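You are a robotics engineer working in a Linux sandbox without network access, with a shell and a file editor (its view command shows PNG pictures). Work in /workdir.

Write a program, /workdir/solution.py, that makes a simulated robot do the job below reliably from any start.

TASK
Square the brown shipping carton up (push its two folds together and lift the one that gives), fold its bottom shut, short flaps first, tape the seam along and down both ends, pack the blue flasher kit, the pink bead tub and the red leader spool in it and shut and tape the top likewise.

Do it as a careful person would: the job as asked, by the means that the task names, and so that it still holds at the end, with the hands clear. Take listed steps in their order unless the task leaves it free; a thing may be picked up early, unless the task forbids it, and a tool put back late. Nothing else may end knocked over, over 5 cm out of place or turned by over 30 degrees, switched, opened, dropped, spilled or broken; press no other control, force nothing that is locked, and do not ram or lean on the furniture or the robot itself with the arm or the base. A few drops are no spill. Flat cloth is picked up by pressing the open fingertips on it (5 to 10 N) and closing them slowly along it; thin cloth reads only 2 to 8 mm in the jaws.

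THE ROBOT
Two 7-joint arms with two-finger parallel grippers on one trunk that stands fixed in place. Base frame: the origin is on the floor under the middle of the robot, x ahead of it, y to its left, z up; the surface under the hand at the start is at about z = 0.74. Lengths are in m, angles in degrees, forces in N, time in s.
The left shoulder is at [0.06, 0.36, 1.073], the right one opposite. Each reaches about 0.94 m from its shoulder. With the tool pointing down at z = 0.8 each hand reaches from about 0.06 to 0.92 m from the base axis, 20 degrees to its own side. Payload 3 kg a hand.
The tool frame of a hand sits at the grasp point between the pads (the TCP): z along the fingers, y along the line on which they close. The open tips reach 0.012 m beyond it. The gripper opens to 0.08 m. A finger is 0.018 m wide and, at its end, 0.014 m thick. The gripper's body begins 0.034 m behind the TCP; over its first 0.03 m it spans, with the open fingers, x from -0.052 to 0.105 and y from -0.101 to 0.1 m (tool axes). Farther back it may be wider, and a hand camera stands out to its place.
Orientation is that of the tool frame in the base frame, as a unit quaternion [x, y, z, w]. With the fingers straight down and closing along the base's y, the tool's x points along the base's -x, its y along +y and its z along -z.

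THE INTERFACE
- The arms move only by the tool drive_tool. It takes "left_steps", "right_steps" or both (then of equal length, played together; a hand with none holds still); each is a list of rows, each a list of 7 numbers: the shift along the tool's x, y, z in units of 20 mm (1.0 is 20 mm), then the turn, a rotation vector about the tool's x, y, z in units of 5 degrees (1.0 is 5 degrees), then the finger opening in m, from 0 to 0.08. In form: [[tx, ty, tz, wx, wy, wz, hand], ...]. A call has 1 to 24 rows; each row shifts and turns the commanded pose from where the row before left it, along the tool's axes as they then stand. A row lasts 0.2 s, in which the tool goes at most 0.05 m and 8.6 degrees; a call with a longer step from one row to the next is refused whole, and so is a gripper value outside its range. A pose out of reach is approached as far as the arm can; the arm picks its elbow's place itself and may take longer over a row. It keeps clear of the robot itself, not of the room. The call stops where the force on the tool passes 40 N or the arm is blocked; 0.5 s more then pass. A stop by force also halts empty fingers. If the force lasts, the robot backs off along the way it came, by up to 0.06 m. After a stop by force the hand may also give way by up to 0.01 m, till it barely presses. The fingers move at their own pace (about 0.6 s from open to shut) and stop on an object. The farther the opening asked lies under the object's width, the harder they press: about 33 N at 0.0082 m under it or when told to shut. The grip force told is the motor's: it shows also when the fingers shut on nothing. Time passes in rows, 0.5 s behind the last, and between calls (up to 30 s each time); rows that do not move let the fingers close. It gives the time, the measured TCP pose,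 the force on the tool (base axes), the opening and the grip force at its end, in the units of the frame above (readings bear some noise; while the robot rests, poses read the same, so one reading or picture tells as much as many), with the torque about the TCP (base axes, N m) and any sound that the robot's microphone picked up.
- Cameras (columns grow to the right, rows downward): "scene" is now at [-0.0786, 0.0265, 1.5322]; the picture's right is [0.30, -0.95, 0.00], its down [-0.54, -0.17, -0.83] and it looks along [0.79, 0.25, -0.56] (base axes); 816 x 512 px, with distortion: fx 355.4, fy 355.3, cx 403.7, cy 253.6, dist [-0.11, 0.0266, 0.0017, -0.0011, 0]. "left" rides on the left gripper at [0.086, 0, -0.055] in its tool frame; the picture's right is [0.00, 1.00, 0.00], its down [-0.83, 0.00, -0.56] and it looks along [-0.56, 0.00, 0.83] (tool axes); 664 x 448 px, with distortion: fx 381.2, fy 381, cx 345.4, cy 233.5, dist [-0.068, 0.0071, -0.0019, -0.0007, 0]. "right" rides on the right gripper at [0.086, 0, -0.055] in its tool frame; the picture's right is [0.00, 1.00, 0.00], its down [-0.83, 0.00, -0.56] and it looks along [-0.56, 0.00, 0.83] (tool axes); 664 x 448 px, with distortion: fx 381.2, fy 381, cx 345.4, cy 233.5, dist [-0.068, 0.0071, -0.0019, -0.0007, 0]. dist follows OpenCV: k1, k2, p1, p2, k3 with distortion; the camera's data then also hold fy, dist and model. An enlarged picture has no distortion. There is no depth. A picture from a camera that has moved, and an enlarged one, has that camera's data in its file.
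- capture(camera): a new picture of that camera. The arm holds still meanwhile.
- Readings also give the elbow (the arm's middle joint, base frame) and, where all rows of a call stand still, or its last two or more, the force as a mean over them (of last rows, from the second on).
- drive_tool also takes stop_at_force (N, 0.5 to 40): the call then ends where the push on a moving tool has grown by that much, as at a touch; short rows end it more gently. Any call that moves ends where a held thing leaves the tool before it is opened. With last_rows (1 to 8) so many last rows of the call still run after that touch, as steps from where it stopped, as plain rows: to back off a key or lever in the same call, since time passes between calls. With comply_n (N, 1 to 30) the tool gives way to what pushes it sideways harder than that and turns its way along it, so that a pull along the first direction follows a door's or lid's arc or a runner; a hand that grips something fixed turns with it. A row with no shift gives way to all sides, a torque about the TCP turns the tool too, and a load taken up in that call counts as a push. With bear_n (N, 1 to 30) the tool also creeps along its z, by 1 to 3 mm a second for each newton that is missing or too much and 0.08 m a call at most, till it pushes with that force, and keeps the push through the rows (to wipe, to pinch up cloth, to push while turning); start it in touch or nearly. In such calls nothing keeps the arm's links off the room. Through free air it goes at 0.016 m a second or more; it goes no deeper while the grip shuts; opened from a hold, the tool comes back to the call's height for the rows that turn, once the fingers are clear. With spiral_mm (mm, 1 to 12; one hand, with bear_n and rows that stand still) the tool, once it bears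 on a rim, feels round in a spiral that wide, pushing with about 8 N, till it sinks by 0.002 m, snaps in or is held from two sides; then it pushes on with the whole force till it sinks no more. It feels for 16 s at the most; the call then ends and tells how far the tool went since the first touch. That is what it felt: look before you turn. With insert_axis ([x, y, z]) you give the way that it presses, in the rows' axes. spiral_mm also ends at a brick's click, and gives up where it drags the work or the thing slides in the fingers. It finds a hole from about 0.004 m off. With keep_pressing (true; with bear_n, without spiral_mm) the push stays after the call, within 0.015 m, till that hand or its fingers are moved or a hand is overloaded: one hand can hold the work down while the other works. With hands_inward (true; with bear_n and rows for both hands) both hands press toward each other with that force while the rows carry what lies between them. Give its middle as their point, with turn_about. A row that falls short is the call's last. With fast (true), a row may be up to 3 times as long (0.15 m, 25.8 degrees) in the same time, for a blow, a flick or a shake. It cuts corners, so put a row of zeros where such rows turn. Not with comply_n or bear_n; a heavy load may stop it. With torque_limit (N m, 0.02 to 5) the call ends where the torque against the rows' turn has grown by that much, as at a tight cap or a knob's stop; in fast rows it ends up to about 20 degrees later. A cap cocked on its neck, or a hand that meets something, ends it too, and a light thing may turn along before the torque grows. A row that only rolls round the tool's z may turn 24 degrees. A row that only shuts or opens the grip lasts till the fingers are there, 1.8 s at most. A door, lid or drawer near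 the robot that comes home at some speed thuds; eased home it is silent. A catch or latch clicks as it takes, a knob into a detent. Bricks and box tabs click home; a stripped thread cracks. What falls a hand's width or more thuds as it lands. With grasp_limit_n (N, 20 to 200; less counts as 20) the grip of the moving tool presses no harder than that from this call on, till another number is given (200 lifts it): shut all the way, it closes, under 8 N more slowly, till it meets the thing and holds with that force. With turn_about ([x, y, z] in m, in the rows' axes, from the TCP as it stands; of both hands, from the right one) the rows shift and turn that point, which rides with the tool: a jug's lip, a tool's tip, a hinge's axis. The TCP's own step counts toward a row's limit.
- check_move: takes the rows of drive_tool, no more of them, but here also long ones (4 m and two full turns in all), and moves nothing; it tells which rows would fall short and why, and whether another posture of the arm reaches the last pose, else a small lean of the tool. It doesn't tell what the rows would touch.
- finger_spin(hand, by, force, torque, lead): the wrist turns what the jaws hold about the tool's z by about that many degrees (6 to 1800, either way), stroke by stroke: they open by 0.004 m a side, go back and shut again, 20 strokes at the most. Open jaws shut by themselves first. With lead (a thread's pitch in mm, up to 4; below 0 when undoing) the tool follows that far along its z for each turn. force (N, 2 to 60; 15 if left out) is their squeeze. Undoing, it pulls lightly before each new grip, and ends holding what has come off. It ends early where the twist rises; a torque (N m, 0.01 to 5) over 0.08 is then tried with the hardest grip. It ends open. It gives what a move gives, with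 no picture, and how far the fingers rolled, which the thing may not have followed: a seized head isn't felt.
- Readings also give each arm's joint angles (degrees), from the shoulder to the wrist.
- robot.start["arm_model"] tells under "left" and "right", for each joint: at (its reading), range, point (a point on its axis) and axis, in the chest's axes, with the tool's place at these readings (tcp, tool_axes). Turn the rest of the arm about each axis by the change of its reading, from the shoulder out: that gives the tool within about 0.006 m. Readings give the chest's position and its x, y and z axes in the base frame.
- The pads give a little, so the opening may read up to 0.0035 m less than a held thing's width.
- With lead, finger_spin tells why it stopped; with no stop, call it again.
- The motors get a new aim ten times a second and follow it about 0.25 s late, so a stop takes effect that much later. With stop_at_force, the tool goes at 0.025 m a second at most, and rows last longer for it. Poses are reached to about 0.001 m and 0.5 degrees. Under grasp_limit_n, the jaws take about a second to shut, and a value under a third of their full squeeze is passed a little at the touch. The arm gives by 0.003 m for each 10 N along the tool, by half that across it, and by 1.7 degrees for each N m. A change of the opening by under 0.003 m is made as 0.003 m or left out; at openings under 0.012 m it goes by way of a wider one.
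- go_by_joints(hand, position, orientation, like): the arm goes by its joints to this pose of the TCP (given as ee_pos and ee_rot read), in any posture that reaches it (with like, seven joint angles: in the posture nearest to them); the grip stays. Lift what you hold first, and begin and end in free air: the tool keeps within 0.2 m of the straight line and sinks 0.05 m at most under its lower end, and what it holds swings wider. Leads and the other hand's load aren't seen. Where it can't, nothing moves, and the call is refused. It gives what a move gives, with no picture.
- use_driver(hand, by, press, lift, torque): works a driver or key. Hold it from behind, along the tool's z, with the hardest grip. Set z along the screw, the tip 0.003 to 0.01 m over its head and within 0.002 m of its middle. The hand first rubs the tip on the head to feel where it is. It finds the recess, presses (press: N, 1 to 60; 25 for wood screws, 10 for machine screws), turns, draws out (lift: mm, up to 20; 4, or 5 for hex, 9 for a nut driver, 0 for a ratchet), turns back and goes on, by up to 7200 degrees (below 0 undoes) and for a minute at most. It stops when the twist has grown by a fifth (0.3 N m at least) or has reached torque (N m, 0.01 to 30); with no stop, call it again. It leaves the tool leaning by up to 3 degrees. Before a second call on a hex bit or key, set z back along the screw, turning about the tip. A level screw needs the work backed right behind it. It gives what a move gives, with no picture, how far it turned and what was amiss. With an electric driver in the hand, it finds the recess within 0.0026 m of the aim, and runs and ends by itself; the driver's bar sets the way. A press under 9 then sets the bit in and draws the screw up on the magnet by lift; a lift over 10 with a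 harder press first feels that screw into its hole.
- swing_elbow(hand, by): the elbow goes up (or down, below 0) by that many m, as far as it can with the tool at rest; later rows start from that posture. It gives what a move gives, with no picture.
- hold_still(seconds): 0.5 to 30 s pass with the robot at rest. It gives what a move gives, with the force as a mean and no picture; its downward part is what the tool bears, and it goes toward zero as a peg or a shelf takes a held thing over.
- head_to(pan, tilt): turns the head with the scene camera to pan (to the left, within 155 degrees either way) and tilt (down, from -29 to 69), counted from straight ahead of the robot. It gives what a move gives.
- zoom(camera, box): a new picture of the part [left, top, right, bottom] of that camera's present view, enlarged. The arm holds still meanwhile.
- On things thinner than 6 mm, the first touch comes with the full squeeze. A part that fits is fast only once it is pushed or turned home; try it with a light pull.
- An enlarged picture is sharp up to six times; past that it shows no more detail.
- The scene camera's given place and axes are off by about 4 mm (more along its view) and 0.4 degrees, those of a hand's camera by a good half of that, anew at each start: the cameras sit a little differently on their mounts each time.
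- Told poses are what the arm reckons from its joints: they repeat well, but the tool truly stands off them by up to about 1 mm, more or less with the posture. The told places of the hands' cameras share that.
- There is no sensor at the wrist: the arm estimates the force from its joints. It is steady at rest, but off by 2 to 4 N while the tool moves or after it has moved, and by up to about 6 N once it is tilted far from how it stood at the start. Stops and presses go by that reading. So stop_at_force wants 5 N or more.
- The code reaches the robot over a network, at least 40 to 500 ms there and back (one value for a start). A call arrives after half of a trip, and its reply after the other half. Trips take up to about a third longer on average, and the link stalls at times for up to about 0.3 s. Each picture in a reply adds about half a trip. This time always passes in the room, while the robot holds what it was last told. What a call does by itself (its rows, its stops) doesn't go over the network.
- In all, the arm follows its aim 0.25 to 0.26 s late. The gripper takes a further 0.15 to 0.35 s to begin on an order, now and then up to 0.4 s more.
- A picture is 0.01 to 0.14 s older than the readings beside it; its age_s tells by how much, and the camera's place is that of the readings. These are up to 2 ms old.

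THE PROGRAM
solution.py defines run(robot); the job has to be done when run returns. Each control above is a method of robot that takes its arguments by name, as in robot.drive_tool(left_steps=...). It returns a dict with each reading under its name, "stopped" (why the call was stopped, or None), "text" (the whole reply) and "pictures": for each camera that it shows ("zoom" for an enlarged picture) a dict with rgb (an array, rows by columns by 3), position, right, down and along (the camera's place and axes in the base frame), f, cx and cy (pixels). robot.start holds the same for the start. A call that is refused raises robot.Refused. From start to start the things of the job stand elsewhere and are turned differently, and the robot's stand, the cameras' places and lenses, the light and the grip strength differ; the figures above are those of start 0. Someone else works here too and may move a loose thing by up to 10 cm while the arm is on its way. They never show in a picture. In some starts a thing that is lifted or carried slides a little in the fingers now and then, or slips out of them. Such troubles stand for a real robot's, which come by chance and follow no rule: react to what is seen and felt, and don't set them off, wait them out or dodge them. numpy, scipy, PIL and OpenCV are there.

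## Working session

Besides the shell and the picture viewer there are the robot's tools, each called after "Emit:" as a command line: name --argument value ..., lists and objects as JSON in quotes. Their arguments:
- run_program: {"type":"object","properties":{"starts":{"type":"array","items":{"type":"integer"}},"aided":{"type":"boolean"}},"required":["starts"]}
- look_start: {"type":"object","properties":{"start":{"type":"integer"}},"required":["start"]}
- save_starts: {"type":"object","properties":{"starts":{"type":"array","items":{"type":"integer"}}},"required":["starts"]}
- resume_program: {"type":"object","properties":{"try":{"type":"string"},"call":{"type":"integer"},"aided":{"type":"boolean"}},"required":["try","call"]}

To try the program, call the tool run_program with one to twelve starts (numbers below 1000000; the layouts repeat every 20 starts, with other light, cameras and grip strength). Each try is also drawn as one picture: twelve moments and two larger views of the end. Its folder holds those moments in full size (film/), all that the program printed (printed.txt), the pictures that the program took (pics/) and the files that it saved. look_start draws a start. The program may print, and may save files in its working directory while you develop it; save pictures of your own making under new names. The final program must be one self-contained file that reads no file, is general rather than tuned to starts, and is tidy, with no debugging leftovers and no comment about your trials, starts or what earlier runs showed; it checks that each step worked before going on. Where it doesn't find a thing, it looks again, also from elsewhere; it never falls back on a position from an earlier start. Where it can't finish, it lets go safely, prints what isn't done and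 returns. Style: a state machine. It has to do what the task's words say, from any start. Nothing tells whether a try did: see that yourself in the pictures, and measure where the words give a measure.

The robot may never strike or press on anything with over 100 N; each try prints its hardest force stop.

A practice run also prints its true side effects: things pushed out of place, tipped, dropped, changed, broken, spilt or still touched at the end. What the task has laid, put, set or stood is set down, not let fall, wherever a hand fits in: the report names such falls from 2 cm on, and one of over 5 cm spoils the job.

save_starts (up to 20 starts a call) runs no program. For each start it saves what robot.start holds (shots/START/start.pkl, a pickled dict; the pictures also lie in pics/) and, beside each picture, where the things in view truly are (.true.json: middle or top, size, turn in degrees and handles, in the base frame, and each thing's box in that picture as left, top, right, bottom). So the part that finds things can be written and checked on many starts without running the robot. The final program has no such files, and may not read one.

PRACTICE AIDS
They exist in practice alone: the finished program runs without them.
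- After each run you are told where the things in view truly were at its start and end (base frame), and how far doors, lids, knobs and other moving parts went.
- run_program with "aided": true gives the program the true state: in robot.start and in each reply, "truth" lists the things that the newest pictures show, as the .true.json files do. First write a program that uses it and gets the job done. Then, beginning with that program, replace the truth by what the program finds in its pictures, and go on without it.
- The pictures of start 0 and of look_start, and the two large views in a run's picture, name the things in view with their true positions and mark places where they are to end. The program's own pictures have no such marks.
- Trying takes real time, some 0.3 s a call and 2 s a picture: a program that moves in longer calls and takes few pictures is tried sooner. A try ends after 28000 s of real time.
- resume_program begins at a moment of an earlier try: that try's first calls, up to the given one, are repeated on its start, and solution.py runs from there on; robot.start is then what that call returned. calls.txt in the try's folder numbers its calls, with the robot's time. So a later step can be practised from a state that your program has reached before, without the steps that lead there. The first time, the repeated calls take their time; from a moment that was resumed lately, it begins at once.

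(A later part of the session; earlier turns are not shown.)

```bash
cd /workdir; cat src/b_vision.py
```

```text
# ---------------------------------------------------------------- seeing

# Colours as (log red/green, log blue/green, tolerance), counted from the colour of the table's mat.
MAT = ((0.0, 0.0, 0.14),)
BOARD_BROWN = ((0.43, -0.22, 0.2),)
TAPE_ORANGE = ((0.63, -0.58, 0.25),)
RED = ((1.15, 0.0, 0.35), (0.75, 0.0, 0.2))
BLUE = ((-0.2, 0.55, 0.3), (0.02, 0.38, 0.14))
PINK = ((1.05, 0.48, 0.25), (0.72, 0.35, 0.15))
WHITE = ((0.18, 0.15, 0.1),)

CAMERAS = ("left", "right", "scene")
PLAY = {"left": np.repeat([0.0017, 0.003], 3), "right": np.repeat([0.0017, 0.003], 3), "scene": np.repeat([0.004, 0.007], 3)}  # m, rad


class View:
    """A picture without distortion, as colours, and the camera that took it."""

    def __init__(self, camera, picture):
        self.camera = camera
        self.position = np.array(picture["position"], float)
        self.axes = np.array([picture[k] for k in ("right", "down", "along")], float)
        self.focal = np.array([picture["f"], picture.get("fy", picture["f"])])
        self.centre = np.array([picture["cx"], picture["cy"]])
        K = np.array([[self.focal[0], 0, self.centre[0]], [0, self.focal[1], self.centre[1]], [0, 0, 1]])
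        rgb = cv2.undistort(np.ascontiguousarray(picture["rgb"]), K, np.array(picture.get("dist", [0] * 5), float))
        light = np.log(cv2.GaussianBlur(rgb.astype(np.float32), (0, 0), 0.6) + 4)
        chroma = light[..., [0, 2]] - light[..., [1]]
        green = (chroma.sum(-1) < -0.2) & (chroma[..., 0] < 0.1)
        self.chroma = chroma - (np.median(chroma[green], 0) if green.mean() > 0.01 else -0.17)
        self.tint = np.linalg.norm(self.chroma, axis=-1).astype(np.float32)
        self.size = np.array(rgb.shape[1::-1])
        self.maps = {}

    def remounted(self, error):
        """The same picture from a camera that is shifted and turned by error, in its own axes."""
        view = copy.copy(self)
        view.position, view.axes = self.position - error[:3] @ self.axes, Rot.from_rotvec(error[3:]).as_matrix() @ self.axes
        return view

    def shows(self, colours):
        """For each pixel, from 0 to 1, how well it has one of the colours."""
        if colours not in self.maps:
            off = np.min([np.linalg.norm(self.chroma - c[:2], axis=-1) / c[2] for c in colours], 0)
            self.maps[colours] = np.clip(2.5 - 2 * off, 0, 1).astype(np.float32)
        return self.maps[colours]

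    def local(self, points):
        return (points - self.position) @ self.axes.T

    def pixel(self, local):
        return local[..., :2] / np.maximum(local[..., 2:], 0.01) * self.focal + self.centre

    def project(self, points):
        return self.pixel(self.local(points))


def sample(image, pixels, outside=0.0):
    """An image's values at a two-dimensional array of pixels."""
    return cv2.remap(image, pixels.astype(np.float32), None, cv2.INTER_LINEAR, borderValue=outside)


def block(corner, *edges):
    return corner + np.array(list(itertools.product((0, 1), repeat=3))) @ np.array(edges)


def drum(centre, radius, axis):
    """The rims of a cylinder from centre to centre + axis."""
    across = unit(np.cross(axis, [1, 2, 3]))
    turns = np.arange(24)[:, None] * math.pi / 12
    rim = centre + 1.005 * radius * (np.cos(turns) * across + np.sin(turns) * np.cross(unit(axis), across))
    return np.vstack([rim, rim + axis])


def carton_solids(stance, skew, near, far, left, right):
    """Walls and flaps; the angles are those of the flaps on the upper end, or on the near end if the carton lies."""
    across = INNER_W * np.array([-cos(skew), sin(skew), 0])
    corners = [INNER_L * X - across, -INNER_L * X - across, -INNER_L * X + across, INNER_L * X + across]
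    solids = []
    for k, angle in enumerate((far, right, near, left)):
        along = corners[(k + 1) % 4] - corners[k]
        gap, crease = SLOT * unit(along), WALL / 2 - (SHORT_DROP if k % 2 else 0)
        out = np.array([-along[1], along[0], 0]) / np.linalg.norm(along)
        solids.append(block(corners[k] - crease * Z, along, 2 * crease * Z, BOARD * out))
        for end, fold in ((Z, angle), (-Z, 90 if stance == "top" else 0)):
            normal = out * cos(fold) + end * sin(fold)
            solids.append(block(corners[k] + gap + crease * end + BOARD / 2 * (out - normal), along - 2 * gap,
                                FLAP * (end * cos(fold) - out * sin(fold)), BOARD * normal))
    if stance in HINGE:
        return [s + (WALL / 2 + (FLAP - 0.001 if stance == "bottom" else 0)) * Z for s in solids]
    return [(s + across)[:, [0, 2, 1]] + BOARD * Z for s in solids]


def gun_solids():
    return [drum(np.array([0.036, 0.009, 0.004]), 0.054, 0.049 * Z), drum(GUN_ROLLER + 0.004 * Z, ROLLER_RADIUS, 0.049 * Z),
            block(np.array([-0.153, -0.0285, 0.011]), 0.128 * X, 0.022 * Y, 0.036 * Z)]


@dataclass(frozen=True)
class Model:
    """A thing in one of its stances. solids(*form) are convex bodies in its own frame; form is a list of angles."""
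    stance: str
    solids: object
    colours: tuple
    height: float
    radius: float
    headings: tuple = (0,)
    forms: tuple = ((),)
    marks: tuple = ()  # the colours that tell it from things of its shape

    def bodies(self, pose):
        """The solids in the room, for a pose (x, y, heading, *form)."""
        R = np.array([[cos(pose[2]), sin(pose[2]), 0], [-sin(pose[2]), cos(pose[2]), 0], Z])
        return [s @ R + spot(*pose[:2]) for s in self.solids(*pose[3:])]


@dataclass
class Sighting:
    """A model laid over the pictures; fit is the share of its outline that agrees with them."""
    model: Model
    pose: np.ndarray
    fit: float

    @property
    def place(self):
        return Place(spot(*self.pose[:2]), heading(self.pose[2]))


def outline(view, bodies):
    """The bodies' projected hulls, as indices into their stacked corners, and the pixels that they cover."""
    local = view.local(np.vstack(bodies))
    pixels, first = view.pixel(local).astype(np.float32), np.cumsum([0, *map(len, bodies)])
    hulls = [a + cv2.convexHull(pixels[a:b], returnPoints=False)[:, 0] for a, b in zip(first, first[1:]) if local[a:b, 2].min() > 0.02]
    mask = np.zeros(view.size[::-1], np.uint8)
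    for hull in hulls:
        cv2.fillConvexPoly(mask, (pixels[hull] * 16).astype(np.int32), 1, shift=4)
    return hulls, mask


def climb(model, views, pose, rounds):
    """Change the pose while that makes the model cover more of its colours and less of anything else."""
    gains = [view.shows(model.colours) * 1.3 - view.shows(MAT) * 0.7 - 0.3 for view in views]

    def cover(p):
        bodies = model.bodies(p)
        masks = [outline(view, bodies)[1] for view in views]
        return sum(cv2.mean(gain, mask)[0] * cv2.countNonZero(mask) for gain, mask in zip(gains, masks))

    pose = np.array(pose, float)
    best, stride = cover(pose), np.array([model.radius / 4, model.radius / 4, 12, *[24] * (len(pose) - 3)])
    for _ in range(rounds):
        for k in [*range(len(pose))] * 2:
            for way in (1, -1):
                while (score := cover(trial := pose + way * stride * (np.arange(len(pose)) == k))) > best + 0.002 * abs(best):
                    pose, best = trial, score
        stride /= 2
    return pose, best


def edge_points(model, view, pose, reach):
    """Points of the model's outline as pairs of corners with a share, and how far out of it the picture's edge lies."""
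    bodies = model.bodies(pose)
    corners = np.vstack(bodies)
    hulls, mask = outline(view, bodies)
    pixels = view.project(corners)
    found = [(i, j, (k + 0.5) / count) for hull in hulls for i, j in zip(hull, np.roll(hull, -1))
             for count in [min(60, round(np.linalg.norm(pixels[j] - pixels[i]) / 5 + 0.2))] for k in range(count)]
    if not found:
        return None
    i, j, share = map(np.array, zip(*found))
    at = view.project(corners[i] + share[:, None] * (corners[j] - corners[i]))
    normal = (pixels[j] - pixels[i])[:, ::-1] * [1, -1]
    normal /= np.linalg.norm(normal, axis=1)[:, None]
    free = sample(mask, at[:, None] + np.array([[2.5], [4]]) * normal[:, None], 1).max(1) == 0

    def across(image, offsets):
        return sample(image, at[:, None] + offsets[..., None] * normal[:, None])

    offsets = np.arange(-reach - 3, reach + 4.0)
    mat, own = across(view.shows(MAT), offsets), across(view.shows(model.colours), offsets)
    rise = (mat[:, 4:-2] - mat[:, 2:-4]) * mat[:, 6:] * np.maximum(own[:, :-6], own[:, 1:-5])
    rough = offsets[3:-3][np.argmax(rise * (1 - 0.3 * np.abs(offsets[3:-3]) / reach), 1)]
    tint = across(view.tint, rough[:, None] + np.arange(-3.75, 2, 0.5))
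    inside = np.maximum(tint[:, :3].mean(1, keepdims=True), 0.25)
    offset = rough - 4 + 0.5 * np.clip(2.5 * tint / inside - 0.85, 0, 1).sum(1)
    telling = free & (np.minimum(mat + own, 1)[:, [0, -1]].min(1) > 0.4)
    return [v[telling] for v in (i, j, share, normal, offset, rise.max(1) > 0.25)]


def refine(model, views, pose, play=0.3):
    """Move the model's outline onto the pictures' edges, granting the cameras that share of their mounts' play.

    Tells the pose, the share of the outline that agrees with the pictures, and the errors of the mounts.
    """
    n = len(pose)
    nudge = np.array([1e-4, 1e-4, *[0.1] * (n - 2)])
    spread = np.concatenate([[0.05, 0.05, 20], [10] * (n - 3), *(play * PLAY[c] for c in CAMERAS)])
    state, agree = np.zeros(len(spread)), []
    for reach in (12, 8, 6, 4, 4):
        now = pose + state[:n]
        corners = [np.vstack(model.bodies(p)) for p in (now, *(now + np.diag(nudge)))]
        H, g, agree = np.diag(spread ** -2.0), -state / spread ** 2, []
        for view in views:
            mount = n + 6 * CAMERAS.index(view.camera) + np.arange(6)
            view = view.remounted(state[mount])
            if not (points := edge_points(model, view, now, reach)):
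                continue
            i, j, share, normal, offset, seen = points
            q, *nudged = [view.local(v[i] + share[:, None] * (v[j] - v[i])) for v in corners]
            moves = [(v - q) / d for v, d in zip(nudged, nudge)] + [0 * q + a for a in np.eye(3)] + [np.cross(a, q) for a in np.eye(3)]
            slope = normal * view.focal / q[:, 2:]
            slope = np.column_stack([slope, -(slope * q[:, :2]).sum(1) / q[:, 2]])
            J = np.zeros((len(q), len(state)))
            J[:, :n], J[:, mount] = np.split(np.einsum("kpa,pa->pk", np.array(moves), slope), [n], 1)
            weight = seen / (1 + (3 * offset / reach) ** 2) / 2.5 ** 2
            H += J.T @ (weight[:, None] * J)
            g += J.T @ (weight * offset)
            agree += list(seen & (np.abs(offset) < 2.5))
        state += np.linalg.solve(H, g)
    return pose + state[:n], sum(agree) / (len(agree) + 5), dict(zip(CAMERAS, state[n:].reshape(3, 6)))


def plan_view(views, colours, z):
    """Over the table's grid, at a height: in how many of the views each point has the colours, and in how many it lies."""
    pixels = [view.project(GRID + z * Z) for view in views]
    return (sum(sample(view.shows(colours), p) for view, p in zip(views, pixels)),
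            sum(((p > 0) & (p < view.size - 1)).all(-1) for view, p in zip(views, pixels)))


def likely_spots(model, views, count):
    """Where the views agree on a patch of the model's colours that has about its size."""
    shown, seen = plan_view(views, model.colours, model.height * 0.6)
    patch = (shown / np.maximum(seen, 1) * (shown > 0.6 * seen)).astype(np.float32)
    bare = (plan_view(views, MAT, 0)[0] > 0.5).astype(np.float32)
    size = model.radius / CELL
    score = cv2.GaussianBlur(patch, (0, 0), 0.5 * size) * cv2.GaussianBlur(bare, (0, 0), 1.5 * size) ** 2
    for _ in range(count):
        best = GRID[np.unravel_index(np.argmax(score), score.shape)]
        if score.max() > 0.01:
            yield best[:2]
        score[np.linalg.norm(GRID - best, axis=-1) < 1.5 * model.radius] = 0


def sight(model, views, pose, play=0.5):
    """The model fitted from a first guess."""
    pose, fit, _ = refine(model, views, climb(model, views, pose, 4)[0], play)
    masks = [outline(view, model.bodies(pose))[1] for view in views]
    marked = max(cv2.mean(view.shows(model.marks or model.colours), mask)[0] for view, mask in zip(views, masks))
    return Sighting(model, pose, fit * min(1, marked / 0.1))


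def search(models, views, play=0.5):
    """The best fit of any of a thing's models, anywhere on the table."""
    found = [Sighting(models[0], np.zeros(3), 0.0)]
    for model in models:
        for at in likely_spots(model, views, 1 if model.radius > 0.1 else 4):
            for form in model.forms:
                start = max((climb(model, views, [*at, h, *form], 1) for h in model.headings), key=lambda climbed: climbed[1])[0]
                found.append(sight(model, views, start, play))
    return max(found, key=lambda sighting: sighting.fit)


CELL = 0.005
GRID = np.stack(np.meshgrid(np.arange(0.15, 1.0, CELL), np.arange(-0.85, 0.6, CELL), TABLE, indexing="ij"), -1)[:, :, 0]

CARDBOARD = BOARD_BROWN + TAPE_ORANGE
FLAP_FORMS = ((90, 0, 0, 0, 0), (90, 0, 0, 65, 65), (90, 50, 50, 88, 88))
CARTON = {
    "lying": Model("lying", lambda skew: carton_solids("lying", np.clip(skew, 2, 150), 0, 0, 0, 0), CARDBOARD, 0.05, 0.15, (70, 110), ((2,), (90,))),
    "bottom": Model("bottom", partial(carton_solids, "bottom"), CARDBOARD, 0.18, 0.12, (40, 90), FLAP_FORMS),
    "side": Model("side", lambda: carton_solids("side", 90, 90, 90, 90, 90), CARDBOARD, 0.15, 0.12, (90,)),
    "top": Model("top", partial(carton_solids, "top"), CARDBOARD, 0.11, 0.12, (40, 90), (*FLAP_FORMS, (90, -50, -50, 0, 0))),
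}
GUN = [Model("flat", gun_solids, TAPE_ORANGE + RED, 0.05, 0.06, tuple(range(0, 360, 30)), marks=TAPE_ORANGE)]


def brick_models(length, width, height, marks):
    return [Model(stance, lambda w=w, h=h: [block(np.array([-length, -w, 0]) / 2, length * X, w * Y, h * Z)], marks + WHITE, h, 0.04,
                  (0, 45, 90, 135), marks=marks) for stance, w, h in (("flat", width, height), ("on edge", height, width))]


def drum_models(radius, height, marks):
    return [Model("upright", lambda: [drum(np.zeros(3), radius, height * Z)], marks + WHITE, height, radius, marks=marks),
            Model("rolling", lambda: [drum(np.array([0, -height / 2, radius]), radius, height * Y)], marks + WHITE, 2 * radius, radius,
                  (0, 45, 90, 135), marks=marks)]


ITEMS = {
    "blue flasher kit": brick_models(0.12, 0.05, 0.03, BLUE),
    "pink bead tub": drum_models(0.0255, 0.034, PINK),
    "red leader spool": drum_models(0.028, 0.032, RED),
}
```

```bash
cd /workdir; cat src/c_skills.py
```

```text
# ---------------------------------------------------------------- handling the carton

def steps(start, end, size):
    """Values from just after start to end, at most size apart."""
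    return np.linspace(start, end, math.ceil(abs(end - start) / size) + 1)[1:]


def raised(pose, by):
    return (pose[0] + by * Z, *pose[1:])


def press(arms, hand, pose, force, deepest=0.02):
    """Lower the hand along pose(depth) until it bears down with that force; tells the depth."""
    depth, free = 0.0, min(arms.force(hand)[2], 3)
    while (missing := force + free - arms.force(hand)[2]) > 1.5:
        depth += min(0.005, missing / 3000)
        if depth > deepest:
            raise Trouble("there is nothing to press on")
        arms.move(hand, pose(depth), step=0.003)
    return depth


def drag(arms, flat, end):
    """Press the open left fingertips on the flat carton and draw it to another place."""
    def on(place, z):
        return place(-0.03, 0, 0.022 + z), tool(-Z, place.u), 0.07

    arms.go(left=on(flat, 0.13))
    yield "hover"
    arms.go(left=on(flat, 0.002), step=0.025)
    depth = press(arms, "left", lambda d: on(flat, 0.002 - d), 7)
    yield "pressed %.4f" % depth
    arms.go(left=[on(flat.toward(end, k), 0.002 - depth) for k in steps(0, 1, 0.06)])
    yield "dragged"
    arms.go(left=on(end, 0.06))


def upper_crease(tube, angle):
    """The inside of the lying carton's upper right crease, when its short walls stand at that angle."""
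    return tube(-INNER_L - 2 * INNER_W * cos(angle), 0, BOARD + 2 * INNER_W * sin(angle))


def corner_at(tube, point, tilt):
    """The open right hand across the creases, with the tip of its right finger at a point."""
    R = tool(leaning(tube.u, tilt), -tube.w)
    return point - R @ [0, -0.0175, 0.012], R, 0.035


def open_carton(arms, flat, higher=0.0, squeeze=0.011, peak=133.5):
    """Push the two folds together, lift the right one and take it past square, so that the walls stay upright.

    The folds only give when the fingertips push on them at the height of their creases.
    """
    u = flat.u

    def stop(inward, tilt=7.0, z=0.0):
        R = tool(leaning(-u, tilt), u)
        height = np.interp(tilt, [7, 18, 33], [0.0048, 0.009, 0.016])
        return flat(INNER_L - inward, 0, height + z) - R @ [-0.009, 0, 0.012], R, 0.04

    def pushing(side, inward, z=0.0):
        return stop(inward, 7, z) if side > 0 else corner_at(flat, upper_crease(flat, 2) + inward * u + (z + higher) * Z, 10)

    def lifting(side, angle):
        inward = np.interp(angle, [8, 30, 84], [squeeze, 0.004, 0.002])
        if side > 0:
            return stop(inward, np.interp(angle, [40, 58, 80], [7, 18, 33]))
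        return corner_at(flat, upper_crease(flat, angle) + inward * u + (0.002 + higher) * Z, 10)

    arms.both(lambda s, z: pushing(s, -0.012, z), [0.13])
    yield "hover"
    arms.both(lambda s, z: pushing(s, -0.012, z), [0.025])
    arms.both(lambda s, z: pushing(s, -0.012, z), [0], step=0.007)
    arms.both(pushing, [squeeze], step=0.003)
    yield "squeezed"
    arms.go(right=lifting(-1, 8), step=0.003)
    yield "a8"
    arms.both(lifting, steps(8, 34, 1.5))
    yield "a34"
    arms.both(lifting, steps(34, 60, 2.5))
    yield "a60"
    arms.both(lifting, steps(60, 84, 2.5))
    yield "a84"
    on_top = lambda angle, depth: corner_at(flat, upper_crease(flat, angle) + 0.002 * u + (0.002 - depth) * Z, 4)
    arms.go(right=on_top(84, 0), turn=2)
    depth = press(arms, "right", lambda d: on_top(84, d), 18)
    yield "pressed %.4f" % depth
    arms.go(left=[arms.shifted("left", 0.02 * u + 0.04 * Z), (flat(0.22, 0.03, 0.25), tool(-Z, u))])
    yield "left gone"
    yield from bend(arms, on_top, depth, 84, peak)


def bend(arms, on_top, depth, start, peak):
    """Take the walls to the peak angle with the hand that presses on the top, and let them come back."""
    def eased(angle):
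        return on_top(angle, depth - np.interp(abs(angle - 90), [12, 32], [0, 0.005]))

    arms.go(right=[eased(a) for a in steps(start, peak, 3)])
    yield "peak"
    arms.wait(5)
    yield "held"
    arms.go(right=[on_top(a, depth - 0.012) for a in steps(peak, 90, 4)])
    arms.go(right=arms.shifted("right", 0.08 * Z))
    yield "free"


def square_up(arms, tube, peak):
    """Bend the lying carton's walls to the peak angle by pressing on its top."""
    def on_top(angle, depth):
        return corner_at(tube, upper_crease(tube, angle) + (0.01 if peak > 90 else 0.165) * tube.u + (0.005 - depth) * Z, 0)

    arms.go(right=on_top(tube.skew, -0.1))
    yield "hover"
    arms.go(right=on_top(tube.skew, 0), step=0.025)
    depth = press(arms, "right", lambda d: on_top(tube.skew, d), 16)
    yield "pressed %.4f" % depth
    yield from bend(arms, on_top, depth, tube.skew, peak)


def pinch(side, middle, u, half, tilt, lean):
    """Shut fingers on an end wall, tipped toward it by tilt; lean turns the hand about the line between the hands."""
    w, out = np.cross(u, Z), side * u
    R = tool(leaning(w, lean) * cos(tilt) - out * sin(tilt), -w * cos(lean) - Z * sin(lean))
    return tip_on(R, middle + half * out, out) + 0.014 * sin(tilt) * leaning(w, lean), R, 0.0


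def carry(arms, hold, shares, apart):
    """Take the carton by its end walls and move it: hold(side, share of the way, half gap) tells the hands' poses."""
    tight = OUT_L - 0.0025
    arms.both(lambda s, _: raised(hold(s, 0, apart), 0.07), [0])
    yield "hover"
    arms.both(lambda s, _: hold(s, 0, 0.128), [0])
    arms.both(lambda s, _: hold(s, 0, tight), [0], step=0.004)
    yield "pinched"
    arms.both(lambda s, k: raised(hold(s, k, tight), min(0.002, 0.03 * k)), shares)
    yield "moved"
    arms.both(lambda s, _: hold(s, 1, tight), [0], step=0.002)
    arms.both(lambda s, _: hold(s, 1, 0.128), [0], step=0.005)
    arms.both(lambda s, _: raised(hold(s, 1, apart), 0.07), [0])


def tip_over(arms, grip, edge, end, turn, lean):
    """Tip the carton by a quarter turn over one of its lower edges, which glides to end meanwhile."""
    def hold(side, share, half):
        place = edge.toward(end, share)
        Q = rot(Z, azimuth(place.u) - azimuth(edge.u)) @ rot(edge.u, turn * share)
        return pinch(side, place.at + Q @ (grip - edge.at), place.u, half, 65, lean - turn * share)

    yield from carry(arms, hold, steps(0, 1, 0.03), 0.16)


def slide(arms, box, end, hinge):
    """Turn and slide the carton with its upper flaps folded in."""
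    def hold(side, share, half):
        place = box.toward(end, share)
        return pinch(side, place(0, 0.035, hinge - 0.012), place.u, half, *((24, 14) if side > 0 else (18, -38)))

    yield from carry(arms, hold, steps(0, 1, 0.05), 0.132)


def flap_push(R, crease, out, angle, radius, clear=0.0):
    """Shut fingers on the outside of a flap that stands at angle (inward from upright) on its crease."""
    normal = out * cos(angle) + Z * sin(angle)
    point = crease + radius * (Z * cos(angle) - out * sin(angle)) + (BOARD / 2 + clear) * normal
    return tip_on(R, point, normal), R, 0.0


def fold_short_flaps(arms, box, hinge):
    """Fold both short flaps in together, and well past level, so that they spring back less."""
    def push(side, angle, clear=0.0):
        R = tool(leaning(-side * box.u, np.interp(angle, [60, 90, 115], [45, 55, 45])), -box.w)
        return flap_push(R, box(side * HALF_L, -0.006 * side, hinge - SHORT_DROP), side * box.u, angle,
                         np.interp(angle, [60, 90, 115], [0.06, 0.042, 0.034]), clear)

    arms.both(lambda s, _: (push(s, 0, 0.03)[0] + 0.07 * Z, *push(s, 0)[1:]), [0])
    yield "hover"
    arms.both(lambda s, _: push(s, 0, 0.012), [0])
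    arms.both(push, [0, *steps(0, 60, 4)])
    yield "s60"
    arms.both(push, steps(60, 118, 4))
    yield "s118"
    arms.wait(5)
    arms.both(lambda s, a: push(s, a, 0.003), steps(118, 50, 6))
    arms.go(arms.shifted("left", 0.09 * Z + 0.05 * box.u), arms.shifted("right", 0.09 * Z - 0.05 * box.u))


def fold_long_flaps(arms, box, hinge, start):
    """The right hand turns the far long flap in by its end, which also keeps the carton in place.

    The left hand holds the short flaps down until they are under that flap, and then folds the near one.
    """
    def by_end(angle, opening=0.0, back=0.0):
        up = Z * cos(angle) - box.w * sin(angle)
        R = tool(box.u * sin(80) - up * cos(80), up)
        return box(-0.1, HALF_W, hinge) + 0.055 * up - back * R[:, 2], R, opening

    def on_short_flaps(z, w=0.003):
        R = tool(leaning(box.w, 20), box.w)
        return box(0, w, hinge + z) - R @ [-0.009, 0, 0.012], R, 0.08

    def near(angle, clear=0.0):
        return flap_push(tool(leaning(box.w, 20), box.u), box(-0.02, -HALF_W, hinge), -box.w, angle, 0.063, clear)

    def far(angle, clear=0.0):
        return flap_push(tool(leaning(box.u, 55), box.u), box(-0.09, HALF_W, hinge), box.w, angle, 0.06, clear)

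    arms.go([on_short_flaps(0.2), on_short_flaps(0.11)], [raised(by_end(start, 0.06, 0.08), 0.08), by_end(start, 0.06, 0.05)])
    yield "hover"
    arms.go(right=by_end(start, 0.06), step=0.015)
    arms.grip("right", 0.0, grasp_limit_n=25)
    arms.wait(0.7)
    yield "gripped %.4f" % arms.width("right")
    arms.go(left=on_short_flaps(0.04))
    arms.go(left=on_short_flaps(-0.0075), step=0.006)
    yield "held"
    arms.go(right=[by_end(a) for a in steps(start, 42, 4)])
    yield "a42"
    arms.go(left=on_short_flaps(0.008), step=0.005)
    arms.go(left=[on_short_flaps(0.033, -0.002), on_short_flaps(0.12, -0.05)])
    arms.go(right=[by_end(a) for a in steps(42, 60, 4)])
    yield "a60"
    arms.go(left=[raised(near(start - 10, 0.012), 0.06), near(start - 10, 0.012)])
    arms.go(left=[near(a) for a in steps(start - 10, 45, 4)])
    yield "b45"
    arms.go(left=[*(near(a) for a in steps(45, 90, 4)), near(90, -0.004)])
    yield "b90"
    arms.go(right=[by_end(a) for a in steps(60, 42, 6)])
    arms.grip("right", 0.025)
    arms.go(right=by_end(42, 0.025, 0.04), step=0.015)
    yield "released"
    arms.go(right=[raised(by_end(42, 0.0, 0.04), 0.05), raised(far(30, 0.005), 0.02), far(30, 0.005)])
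    arms.go(right=[far(a) for a in steps(30, 90, 5)])
    yield "a90"
    arms.wait(5)
    angles = steps(90, 36, 6)
    arms.go([near(a, 0.003) for a in angles], [far(a, 0.003) for a in angles])
    arms.go(arms.shifted("left", 0.1 * Z - 0.03 * box.w), arms.shifted("right", 0.1 * Z - 0.05 * box.u))


def long_flap_hand(box, side):
    """Axes and outward direction for working both long flaps at once: the left hand has the near one."""
    return tool(leaning(-side * box.u, 20), side * box.u), -side * box.w


def spread_long_flaps(arms, box, hinge):
    """Bend both long flaps outward, so that a hand fits into the carton."""
    def push(side, angle, clear=0.0):
        R, out = long_flap_hand(box, side)
        normal = -out * cos(angle) + Z * sin(angle)
        point = box(0.025 * side, 0, hinge) + out * HALF_W + 0.06 * (Z * cos(angle) + out * sin(angle))
        return tip_on(R, point + (BOARD / 2 + clear) * normal, normal), R, 0.0

    arms.both(lambda s, _: (push(s, 0, 0.008)[0] + 0.07 * Z, *push(s, 0)[1:]), [0])
    yield "hover"
    arms.both(lambda s, _: push(s, 0, 0.008), [0])
    arms.both(push, steps(-4, 40, 4))
    yield "o40"
    arms.both(push, steps(40, 92, 4))
    yield "o92"
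    arms.wait(4)
    arms.both(lambda s, a: push(s, a, 0.003), steps(92, 30, 6))
    arms.go(arms.shifted("left", 0.1 * Z), arms.shifted("right", 0.1 * Z))


def raise_long_flaps(arms, box, hinge):
    """Push the spread long flaps back by their edges, until they stay about upright."""
    def push(side, angle, clear=0.0):
        R, out = long_flap_hand(box, side)
        edge = box(0.025 * side, 0, hinge) + out * (HALF_W + FLAP * sin(angle)) + Z * FLAP * cos(angle)
        return edge + out * (0.016 + clear) - 0.014 * Z - 0.012 * R[:, 2], R, 0.0

    arms.both(lambda s, _: (push(s, 65, 0.008)[0] + 0.1 * Z, *push(s, 0)[1:]), [0])
    yield "hover"
    arms.both(lambda s, _: push(s, 65, 0.008), [0])
    arms.both(push, steps(65, 0, 4))
    yield "i30"
    arms.both(lambda s, a: push(s, a, 0.004), steps(0, 40, 6))
    arms.go(arms.shifted("left", 0.08 * Z), arms.shifted("right", 0.08 * Z))


# ---------------------------------------------------------------- taping

def gun_axes(gun):
    return rot(Z, azimuth(gun.u))


GUN_HOLD = tool(leaning(X, 18), -X)  # the handle rests against the hand camera, so that the nose cannot droop


def gun_grasp(gun, z=0.0):
    return gun(z=GUN_HEIGHT + z) + gun_axes(gun) @ GUN_GRIP, gun_axes(gun) @ GUN_HOLD


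def take_gun(arms, gun, lift=0.24):
    arms.go(right=(*gun_grasp(gun, 0.12), 0.055))
    yield "hover"
    arms.go(right=gun_grasp(gun))
    arms.grip("right", 0.0, grasp_limit_n=200)
    arms.wait(0.7)
    arms.go(right=gun_grasp(gun, lift), step=0.03)
    yield "lifted"


def put_gun_back(arms, gun, lift=0.24, via=None):
    arms.go(right=[gun_grasp(via or gun, lift), gun_grasp(gun, 0.015)], step=0.03, turn=6)
    arms.go(right=gun_grasp(gun), step=0.005)
    arms.grip("right", 0.05)
    arms.go(right=gun_grasp(gun, 0.15))


def tape_seam(arms, box, hinge, firmer=0.0):
    """Roll the tape up one end wall, along the seam and down the other end wall, and cut it there.

    The roller is pressed on the walls by twisting the hand. A weak grip yields to that, so it has to go on twisting.
    """
    top, t, length = hinge + BOARD / 2, -box.u, 2 * OUT_L
    in_hand = GUN_ROLLER - GUN_GRIP
    twist = np.interp(arms.reading["right_grip_force"], [21, 26, 32], [15, 6, 0]) + firmer

    def gun(along, z, lean, twisted=0.0, aside=0.0):
        """The roller's middle from the seam's start; lean tips the handle back."""
        G = tool(box.w, t * sin(lean) - Z * cos(lean))
        return box(OUT_L - along, aside, top + z) - G @ in_hand, rot(box.w, -twisted) @ G @ GUN_HOLD, 0.0

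    def roll(*path, step=0.005, turn=2.0):
        arms.sounds.clear()
        arms.go(right=[gun(*p) for p in path], step=step, turn=turn)
        dbg(arms, path[-1], np.array([t, Z]) @ (arms.pose("right")[0] + arms.pose("right")[1] @ GUN_HOLD.T @ in_hand - box(OUT_L, 0, top)), t, box)

    def on_both_flaps(z, opening):
        return box(-0.03, 0, top + 0.012 + z), tool(-Z, rot(Z, -10) @ t), opening

    def on_near_flap(z):
        R = tool(rot(box.w, -12) @ leaning(box.w, 27), -box.w)
        return box(0, -0.06, top + z) - R @ [0.009, 0, 0.012], R, 0.0

    arms.go(left=[on_both_flaps(0.2, 0.06), on_both_flaps(0.11, 0.06)])
    yield "hover"
    arms.go(left=on_both_flaps(0.06, 0.06))
    arms.go(left=on_both_flaps(0.02, 0.06), step=0.008)
    arms.go(left=[on_both_flaps(0.008, 0.035), on_both_flaps(-0.012, 0.035)], step=0.003)
    yield "held"
    arms.go(right=[gun(0.01, 0.25 - top, 0, 0, 0.17), gun(-0.04, 0.03, 4, 0, 0.03), gun(-0.03, -TAPE_DOWN, 4)], step=0.03, turn=6)
    roll((-0.008, -TAPE_DOWN, 4), (-0.008, -TAPE_DOWN, 4, 3 + 0.4 * twist), (-0.008, 0.002, 4, 3.5 + twist), step=0.004, turn=1)
    yield "up"
    clear = ROLLER_RADIUS + 0.006 + 0.0006 * twist
    roll((-0.008, clear - 0.008, 4, 3), (0.008, clear, 4))
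    depth = press(arms, "right", lambda d: gun(0.008, clear - d, 4), 11, 0.03)
    in_hand = in_hand + (clear - depth - 0.0075) * X  # the gun does not always sit alike in the fingers
    roll((0.03, 0.008, 0))
    yield "top %.4f" % (clear - depth)
    p, R = arms.aim["left"]
    arms.go(left=[(p + 0.045 * Z, R), (p + 0.06 * Z - 0.09 * box.w, R), on_near_flap(0.04), on_near_flap(0.008)])
    arms.go(left=on_near_flap(-0.006), step=0.003)
    yield "side"
    roll((0.12, 0.008, -10), (length - 0.03, 0.0065, -45), (length - 0.005, 0.006, -60), step=0.007, turn=4)
    yield "end"
    wall, low = length + ROLLER_RADIUS - 0.004, -TAPE_DOWN + 0.0004 * twist
    roll((length + 0.005, 0.006, -60), (length + 0.014, 0.002, -60), (wall, -0.006, -60), (wall, -0.006, -60, -2 - 0.5 * twist), turn=1)
    roll((wall, low, -60, -2.5 - twist), step=0.004)
    yield "down"
    for lean in (-50, -46, -42, -38, -34):
        roll((wall, low, lean, -2 - twist), turn=4)
        if "snap" in arms.sounds:
            break
    roll((wall, low, lean), (length + 0.05, -0.04, -35), step=0.01, turn=4)
    arms.go(on_near_flap(0.14), gun(length + 0.03, 0.05, -20, 0, 0.05), step=0.03, turn=6)


# ---------------------------------------------------------------- packing

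PACK_TILT = 25


def item_grasp(at, height, toward, offset, z=0.0):
    """The left hand on a thing, tipped toward its camera's side so that the camera clears the carton's rim."""
    R = tool(leaning(toward, PACK_TILT), toward)
    return at + offset * toward + (height - 0.017 + z) * Z - 0.012 * R[:, 2], R


def pack_item(arms, box, at, toward, height, size, offset, slot, base):
    arms.go(left=item_grasp(at, height, toward, offset, 0.09))
    yield "hover"
    arms.go(left=item_grasp(at, height, toward, offset), step=0.025)
    arms.grip("left", 0.0, grasp_limit_n=20)
    arms.wait(0.7)
    yield "gripped %.4f" % arms.width("left")
    arms.go(left=item_grasp(at, height, toward, offset, 0.24), step=0.03)
    side = box.w if slot > 0 else -box.w
    inside = lambda z: item_grasp(box(0, slot, base), height, side, offset, z)
    arms.go(left=[inside(0.24 - base), inside(0.18 - base)], step=0.03)
    yield "over"
    arms.go(left=inside(0.07), step=0.015)
    yield "in"
    touched = arms.go(left=inside(-0.002), step=0.005, stop_at_force=7)
    yield "down %s %s" % (touched, arms.pose("left")[0] - inside(0)[0])
    arms.grip("left", min(0.08, size + 0.016))
    arms.go(left=inside(0.24 - base), step=0.02)
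```

```bash
cd /workdir; cat src/x_dev.py; cat src/y_exp.py; ls dev; cat dev/vt.py dev/v7.py dev/v8.py
```

```text
# ---------------------------------------------------------------- development only
import pickle, json
np.set_printoptions(precision=4, suppress=True, linewidth=200)
CARTON = 'brown shipping carton'


class DevArms(Arms):
    def __init__(self, robot):
        self.n = 0; self.truth = {t['name']: t for t in robot.start.get('truth', [])}; self.fresh = set(self.truth)
        super().__init__(robot)

    def call(self, name, **kw):
        k = len(getattr(self, 'sounds', []))
        r = super().call(name, **kw)
        self.n += 1
        if r.get('truth'):
            self.fresh = {t['name'] for t in r['truth']}
            self.truth.update({t['name']: t for t in r['truth']})
        odd = [s for s in self.sounds[k:] if s not in ('rip', 'snap')]
        if odd: log('  heard', self.n, odd)
        if r.get('stopped') or 'out of reach' in r['text']:
            log('  stop', self.n, r.get('stopped'), [l for l in r['text'].split('\n') if 'out of reach' in l], self.force('left'), self.force('right'), self.pose('left')[0], self.pose('right')[0])
        return r

    def brief(self):
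        s = []
        for n in sorted(self.fresh):
            t = self.truth[n]
            if 'now' in t and (abs(t['now']) > 2.5) and n[22:] not in ('back wall', 'right wall'):
                s.append(''.join(w[0] for w in n.split()[3:]) + '=%.0f' % t['now'])
            elif n == CARTON:
                s.append('C%s y%.0f t%.0f' % (t['centre'], t['yaw'], t['tilt']))
        return ' '.join(s)


LOG = open('log.txt', 'w')


def log(*a, loud=False):
    print(*a, file=LOG, flush=True)
    if loud: print(*a)


def play(arms, name, gen):
    log('--', name, 'from call', arms.n, 't', arms.reading['t'])
    for tag in gen or ():
        tag = tag.replace("'rip'", 'r').replace('r, ', 'r')
        log(f'[{arms.n}] {tag}: L{arms.force("left").round(0)} R{arms.force("right").round(0)}', 'E%.2f,%.2f' % (arms.reading['left_elbow'][1], arms.reading['right_elbow'][1]), arms.brief())


def look(arms, mid, tag):
    x = max(mid[0], 0.45)
    arms.go(**{h: (*arms.shifted(h, max(0, 1.06 - arms.aim[h][0][2]) * Z), 0.08) for h in HANDS})
    for h, s in SIDE.items(): arms.go_by_joints(h, np.array([x, mid[1] + 0.29 * s, 1.15]), tool(leaning(-s * Y, 10), s * Y))
    snap(arms, tag, ('left', 'right', 'scene'))


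def true_carton(arms, lying=False, near=Y):
    T = {n[22:]: t for n, t in arms.truth.items() if n.startswith(CARTON) and n in arms.fresh}
    c = lambda n: np.array(T[n]['centre'])
    skew = T['left wall']['now'] if 'left wall' in T else T['right wall']['now']
    both = 'left wall' in T and 'right wall' in T
    u = -heading(T['']['yaw']) if lying or not both else unit((c('left wall') - c('right wall')) * [1, 1, 0])
    if u @ near < 0: u = -u
    at = c('') if lying else (c('left wall') + c('right wall')) / 2 if both else c('left wall') - HALF_L * u if 'left wall' in T else c('right wall') + HALF_L * u
    return Place(spot(*at[:2]), u, skew)


def true_thing(arms, name):
    t = arms.truth[name]
    return Place(spot(*t['centre'][:2]), heading(t['yaw']))


ITEMS = {'blue flasher kit': (0.03, 0.05), 'pink bead tub': (0.034, 0.052), 'red leader spool': (0.032, 0.056)}


def snap(arms, tag, cams):
    pics, seen = {}, set()
    for cam in cams:
        r = arms.call('capture', camera=cam) if cam != 'scene' else arms.call('zoom', camera='scene', box=ZOOM)
        pics[cam] = next(iter(r['pictures'].values())); seen |= arms.fresh
    arms.fresh = seen
    pickle.dump((tag, pics, {n: arms.truth[n] for n in seen}, {k: v for k, v in arms.reading.items() if k not in ('pictures', 'truth')}), open('look_%03d_%s.pkl' % (arms.n, tag), 'wb'))
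    log(f'[{arms.n}] look {tag}', arms.brief(), ' '.join('%s%s' % (n.split()[-1], arms.truth[n]['centre']) for n in (G, *ITEMS) if n in seen))


G = 'red tape gun'
ZOOM = [222, 110, 594, 343]


def watch(arms, name, gen, cams, tags=('hover',)):
    def g():
        for t in gen:
            yield t
            if t.split()[0] in tags: snap(arms, name + '_' + t.split()[0], cams)
    play(arms, name, g())


def pipeline(arms, first, last, edge=None, lane=None, home=None):
    todo = lambda k: first <= k <= last
    ALL = ('left', 'right', 'scene')
    if todo(0):
        arms.call('head_to', pan=0, tilt=50)
        look(arms, spot(0.5, -0.08), 'first')
        edge = min((0.245, 0.295, 0.345, 0.395), key=lambda e: abs(e + 0.225 - np.mean([arms.truth[n]['centre'][0] for n in (G, *ITEMS)])))
        edge = table_edge(arms)
        lane = min(arms.truth[n]['centre'][1] - (0.028 if n[0] != 'b' else 0.06 * abs(sin(arms.truth[n]['yaw'])) + 0.025 * abs(cos(arms.truth[n]['yaw']))) for n in ITEMS)
        home = true_thing(arms, G)
        log('edge', edge, 'lane', lane, 'home', home)
    yf = min(lane - 0.28, -0.11); cy = max(yf, np.interp(edge, [0.295, 0.395], [-0.22, -0.16]))
    aside = Place(spot(edge + 0.15, yf - 0.45), heading(-20)); via = Place(spot(edge + 0.16, home.at[1] - 0.09), heading(-5))
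    work = Place(spot(max(edge + 0.12, 0.45), cy), Y)
    tape = Place(spot(np.interp(edge, [0.245, 0.395], [0.42, 0.525]), -0.21), heading(np.interp(edge, [0.245, 0.395], [45, 25])))
    def see(tag, **kw):
        look(arms, work.at, tag); return true_carton(arms, **kw)
    def take(lift):
        arms.go(right=(*gun_grasp(true_thing(arms, G), 0.14), 0.08)); snap(arms, 'gun_above', ('right', 'scene'))
        watch(arms, 'gun', take_gun(arms, true_thing(arms, G), lift), ('right',), ('lifted',))
    if todo(0):
        take(0.015); put_gun_back(arms, aside, 0.015, via)
        watch(arms, 'drag', drag(arms, see('flat', lying=True), Place(spot(max(edge + 0.15, 0.46), yf), Y)), ('left', 'scene'))
        watch(arms, 'open', open_carton(arms, see('dragged', lying=True)), ALL)
    if todo(1):
        b = see('lying', lying=True); peak = 133.5
        for _ in range(4):
            log('peak', peak, 'rest', b.skew, loud=True)
            if abs(b.skew - 90) < 2.5: break
            peak = min(134, 124 + 2 * (90 - b.skew)) if b.skew < 90 else 76
            play(arms, 'square', square_up(arms, b, peak)); b = see('lying', lying=True)
        watch(arms, 'stand', tip_over(arms, b(-0.135 * cos(b.skew) / sin(b.skew), -0.035, 0.135), replace(b, at=b(0, 0.1255)), replace(work, at=work(0, -OUT_W)), 90, 10), ALL)
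    def shut(k, up, start):
        H = HINGE[up]
        if todo(k): play(arms, 'short', fold_short_flaps(arms, see(up + '_open'), H))
        if todo(k + 1) and start: play(arms, 'raise', raise_long_flaps(arms, see('top_short_spread'), H))
        if todo(k + 1): play(arms, 'long', fold_long_flaps(arms, see(up + '_short'), H, start))
        if todo(k + 2): play(arms, 'slide', slide(arms, see(up + '_long'), tape, H))
        if todo(k + 4):
            b = see(up + '_roof'); take(0.24)
            watch(arms, 'tape', tape_seam(arms, b, H), ('right',), ()); play(arms, 'back', put_gun_back(arms, aside))
        if todo(k + 5):
            play(arms, 'slide', slide(arms, see(up + '_taped'), replace(work, at=spot(work.at[0], max(cy, home.at[1] + 0.27))) if start else work, H))
    shut(2, 'bottom', 0)
    xb = max(edge + 0.05, 0.40)
    if todo(8):
        b = see('bottom_back')
        play(arms, 'lay', tip_over(arms, b(0, 0.055, 0.16), replace(b, at=b(0, -OUT_W)), Place(spot(xb + 0.179, cy), Y), -90, -78))
    if todo(9):
        b = see('lying_shut', lying=True)
        play(arms, 'upright', tip_over(arms, b(0, 0.033, 0.135), replace(b, at=b(0, -0.0533)), replace(work, at=work(0, OUT_W)), -90, -70))
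    if todo(10): play(arms, 'spread', spread_long_flaps(arms, see('top_empty'), HINGE['top']))
    for k, (name, slot, base, offset) in enumerate((('blue flasher kit', -0.002, 0.004, 0.014), ('pink bead tub', -0.03, 0.034, 0), ('red leader spool', 0.03, 0.034, 0))):
        for attempt in range(3 * todo(11 + k)):
            b = see('top_pack%d' % k)
            def pose():
                it = true_thing(arms, name); toward = it.u * np.sign(it.u @ heading(200))
                if k == 1:
                    d = true_thing(arms, 'red leader spool').at - it.at; toward = unit(d)
                return it.at, (-X if k == 2 else toward)
            at, toward = pose()
            arms.go(left=[(*item_grasp(at, 0.03, toward, 0, 0.24), 0.08), item_grasp(at, 0.03, toward, 0, 0.12)]); snap(arms, 'item%d_above' % k, ('left', 'scene'))
            try:
                watch(arms, name, pack_item(arms, b, *pose(), *ITEMS[name], offset, slot, base), ('left',), ('over',)); break
            except Trouble as e:
                log('SLIP', name, e, loud=True)
    shut(15, 'top', -14)
    if todo(21):
        see('top_back'); take(0.015); put_gun_back(arms, home, 0.015, via)
    look(arms, work.at, 'end')


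def run(robot):
    arms = DevArms(robot)
    try:
        job(arms)
    except Trouble as e:
        log('TROUBLE', e, arms.n, arms.reading['left_joint angles'], arms.reading['right_joint angles'], arms.brief(), loud=True)
        arms.call('capture', camera='scene')


def table_edge(arms):
    pic = arms.call('capture', camera='scene')['pictures']['scene']
    x, y = np.meshgrid(np.arange(0.15, 0.6, 0.002), np.arange(-0.3, 0.1, 0.01), indexing='ij')
    R = np.array([pic['right'], pic['down'], pic['along']]); K = np.array([[pic['f'], 0, pic['cx']], [0, pic['fy'], pic['cy']], [0, 0, 1]])
    m = cv2.projectPoints((np.stack([x, y, 0 * x + TABLE], -1).reshape(-1, 3) - pic['position']) @ R.T, np.zeros(3), np.zeros(3), K, np.array(pic['dist']))[0].reshape(*x.shape, 2).astype(np.float32)
    im = cv2.blur(cv2.remap(pic['rgb'], m[..., 0], m[..., 1], cv2.INTER_LINEAR).astype(float), (3, 3))
    g = ((im[..., 1] > im[..., 0] * 1.08) & (im[..., 1] > im[..., 2] * 1.0) & (im.sum(-1) > 60)).mean(1) > 0.35
    return min((0.245, 0.295, 0.345, 0.395), key=lambda e: abs(e - x[np.argmax(np.convolve(g, np.ones(8))[7:] == 8), 0]))




def dbg(arms, a, r, t, box):
    g = arms.truth[G]; c = np.array(g['centre']); hnd = np.array(g['handles'][0])
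    p, R = arms.pose('right'); A = R @ GUN_HOLD.T
    d = A.T @ (c - hnd)
    log('  ', arms.n, '(%.1f %.1f %.0f %.0f)' % (a[0] * 1000, a[1] * 1000, a[2], (*a, 0)[3]), (r * 1000).round(1), 'F', (np.array([t, box.w, Z]) @ arms.force('right')).round(0), 'T%.2f' % (arms.torque('right') @ box.w), 'w%.1f' % (arms.width('right') * 1000),
        '%s piv%.0f' % ((1000 * (A.T @ (c - p) + GUN_GRIP)).round(0), math.degrees(math.atan2(-d[2], d[0]))), ''.join(s[0] for s in arms.sounds), arms.truth[CARTON]['centre'][:2])


base.py
c1.py
c2.py
c3.py
c4.py
c5.py
c6.py
cam.py
col.py
col2.py
e1.py
e2.py
e3.py
edge.py
fake.py
k2.py
k3.py
k4.py
k5.py
k6.py
k7.py
kin.py
lay.py
meas.py
mont.py
s1.py
scr.py
screen.py
showlook.py
sl.py
sq.py
v1.py
v2.py
v3.py
v4.py
v5.py
v6.py
v7.py
v8.py
vt.py
import pickle,glob,sys,time,numpy as np
exec(open('/workdir/src/a_motion.py').read()); exec(open('/workdir/src/b_vision.py').read())
np.set_printoptions(precision=1,suppress=True,linewidth=220)
N='brown shipping carton'
def load(f,cams=('left','right','scene')):
    tag,pics,T,r=pickle.load(open(f,'rb'))
    vs=[View(c,p) for c,p in pics.items() if c in cams]
    for v,p in zip(vs,[p for c,p in pics.items() if c in cams]):
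        K=np.array([[v.focal[0],0,v.centre[0]],[0,v.focal[1],v.centre[1]],[0,0,1]]); v.rgb=cv2.undistort(p['rgb'],K,np.array(p.get('dist',[0]*5),float))
    return tag,vs,T,r
def stance(tag):
    if tag in('first','flat','dragged','lying','drag_hover','open_hover','stand_hover'): return 'lying'
    if tag=='lying_shut': return 'side'
    return 'bottom' if tag.startswith('bottom') else 'top'
def truth(tag,TT):
    st=stance(tag); T={n[22:]:t for n,t in TT.items() if n.startswith(N)}
    c=lambda n:np.array(T[n]['centre'])
    skew=T['left wall']['now'] if 'left wall' in T else T['right wall']['now'] if 'right wall' in T else 180-T['back wall']['now']
    yaw=T['']['yaw']+180
    if st in('lying','side'): return np.array([*c('')[:2],yaw,*([skew] if st=='lying' else [])])
    u=unit((c('left wall')-c('right wall'))*[1,1,0]); at=(c('left wall')+c('right wall'))/2
    k='bottom' if st=='bottom' else 'top'
    a=lambda n:T[n+' '+k+' flap']['now'] if n+' '+k+' flap' in T else 90
    nf=('front','back') if st=='bottom' else ('back','front')
    return np.array([*at[:2],azimuth(u),180-skew if st=='bottom' else skew,a(nf[0]),a(nf[1]),a('left'),a('right')])
def draw(vs,items,out,H=448):
    ims=[]
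    for v in vs:
        im=cv2.resize(v.rgb[:,:,::-1],None,fx=1,fy=1)
        for m,p in items:
            mask=outline(v,m.bodies(p))[1]
            cv2.drawContours(im,cv2.findContours(mask,cv2.RETR_LIST,cv2.CHAIN_APPROX_NONE)[0],-1,(255,0,255),1)
        ims.append(cv2.resize(im,(int(H*1.5),H),interpolation=cv2.INTER_AREA))
    im=np.hstack(ims)
    if out: cv2.imwrite(out,im)
    return im
def err(p,t):
    e=p-t; e[:2]*=1000; return e
from vt import *
from multiprocessing import Pool
TH={**ITEMS,'red tape gun':GUN}
def one(f):
    if f.endswith('start.pkl'):
        st=pickle.load(open(f,'rb')); vs=[View(c,p) for c,p in st['pictures'].items()]; tag='start'
        import json; T={}
        for g in glob.glob(f[:-9]+'pics/*.true.json'):
            j=json.load(open(g)); j=j if isinstance(j,list) else j.get('things',j); T.update({t['name']:t for t in j})
    else: tag,vs,T,r=load(f)
    out=[]
    for n,ms in TH.items():
        if tag[:4]=='item' and n!=list(ITEMS)[int(tag[4])] or tag[:3]=='gun' and n!='red tape gun': continue
        t0=time.time(); s=search(ms,vs,1.0); t=T.get(n)
        e=np.r_[(s.pose[:2]-t['centre'][:2])*1000,wrap(s.pose[2]-t['yaw'],360 if 'gun' in n else 180)*(n[-3:] in('kit','gun'))] if t else None
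        out.append('%s %s %s %.2f %.0fs'%(n.split()[-1],s.model.stance[0],e,s.fit,time.time()-t0))
    return f.split('/')[2]+' '+tag+': '+' | '.join(out)
if __name__=='__main__':
    cv2.setNumThreads(1)
    with Pool(2) as p: print('\n'.join(p.map(one,[f for g in sys.argv[1:] for f in sorted(glob.glob(g))])))
from vt import *
rows=[]
for g in sys.argv[1:]:
    tag,vs,T,r=load(sorted(glob.glob(g))[0]); row=[]
    for v in vs:
        im=v.rgb[:,:,::-1]*0.25
        for col,bgr in ((MAT,(0,90,0)),(BOARD_BROWN,(40,80,120)),(TAPE_ORANGE,(0,190,190)),(RED,(0,0,190)),(BLUE,(190,0,0)),(PINK,(190,0,190)),(WHITE,(170,170,170))):
            im=im+v.shows(col)[...,None]*np.array(bgr)
        row.append(cv2.resize(np.clip(im,0,255).astype(np.uint8),(620,410),interpolation=cv2.INTER_AREA))
    while len(row)<3: row.append(cv2.resize(vs[0].rgb[:,:,::-1],(620,410)))
    rows.append(np.hstack(row))
cv2.imwrite('/tmp/a.png',np.vstack(rows))
```

```bash
cd /workdir/dev; cat sl.py; ls ../runs/066_start3/ | head -70; python3 sl.py /tmp/a.png 3 420 'left,right,scene:../runs/066_start3/look_*first*' 'left,right,scene:../runs/066_start13/look_*top_pack0*' 'left,scene:../runs/066_start13/look_*item1_above*'
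```

```text
"""sl.py out cols height cam:glob ... : montage of look pickles"""
import sys,pickle,cv2,glob,numpy as np
out,cols,H=sys.argv[1],int(sys.argv[2]),int(sys.argv[3]); t=[]
for a in sys.argv[4:]:
    cams,g=a.split(':',1)
    for f in sorted(glob.glob(g)):
        d=pickle.load(open(f,'rb'))
        for c in cams.split(','):
            if c not in d[1]: continue
            im=d[1][c]['rgb'][:,:,::-1]; im=cv2.resize(im,(int(H*1.5),H),interpolation=cv2.INTER_AREA)
            cv2.putText(im,f.split('/')[-2][4:]+' '+d[0]+' '+c,(5,16),0,0.5,(0,255,255),1); t.append(im)
while len(t)%cols: t.append(t[0]*0)
cv2.imwrite(out,np.vstack([np.hstack(t[k:k+cols]) for k in range(0,len(t),cols)]))
calls.txt
film
film.png
log.txt
look_007_first.pkl
look_011_gun_above.pkl
look_017_gun_lifted.pkl
look_027_flat.pkl
look_030_drag_hover.pkl
look_043_dragged.pkl
look_047_open_hover.pkl
look_069_lying.pkl
look_073_stand_hover.pkl
look_086_bottom_open.pkl
look_099_bottom_short.pkl
look_127_bottom_long.pkl
pics
printed.txt
solution.py
```

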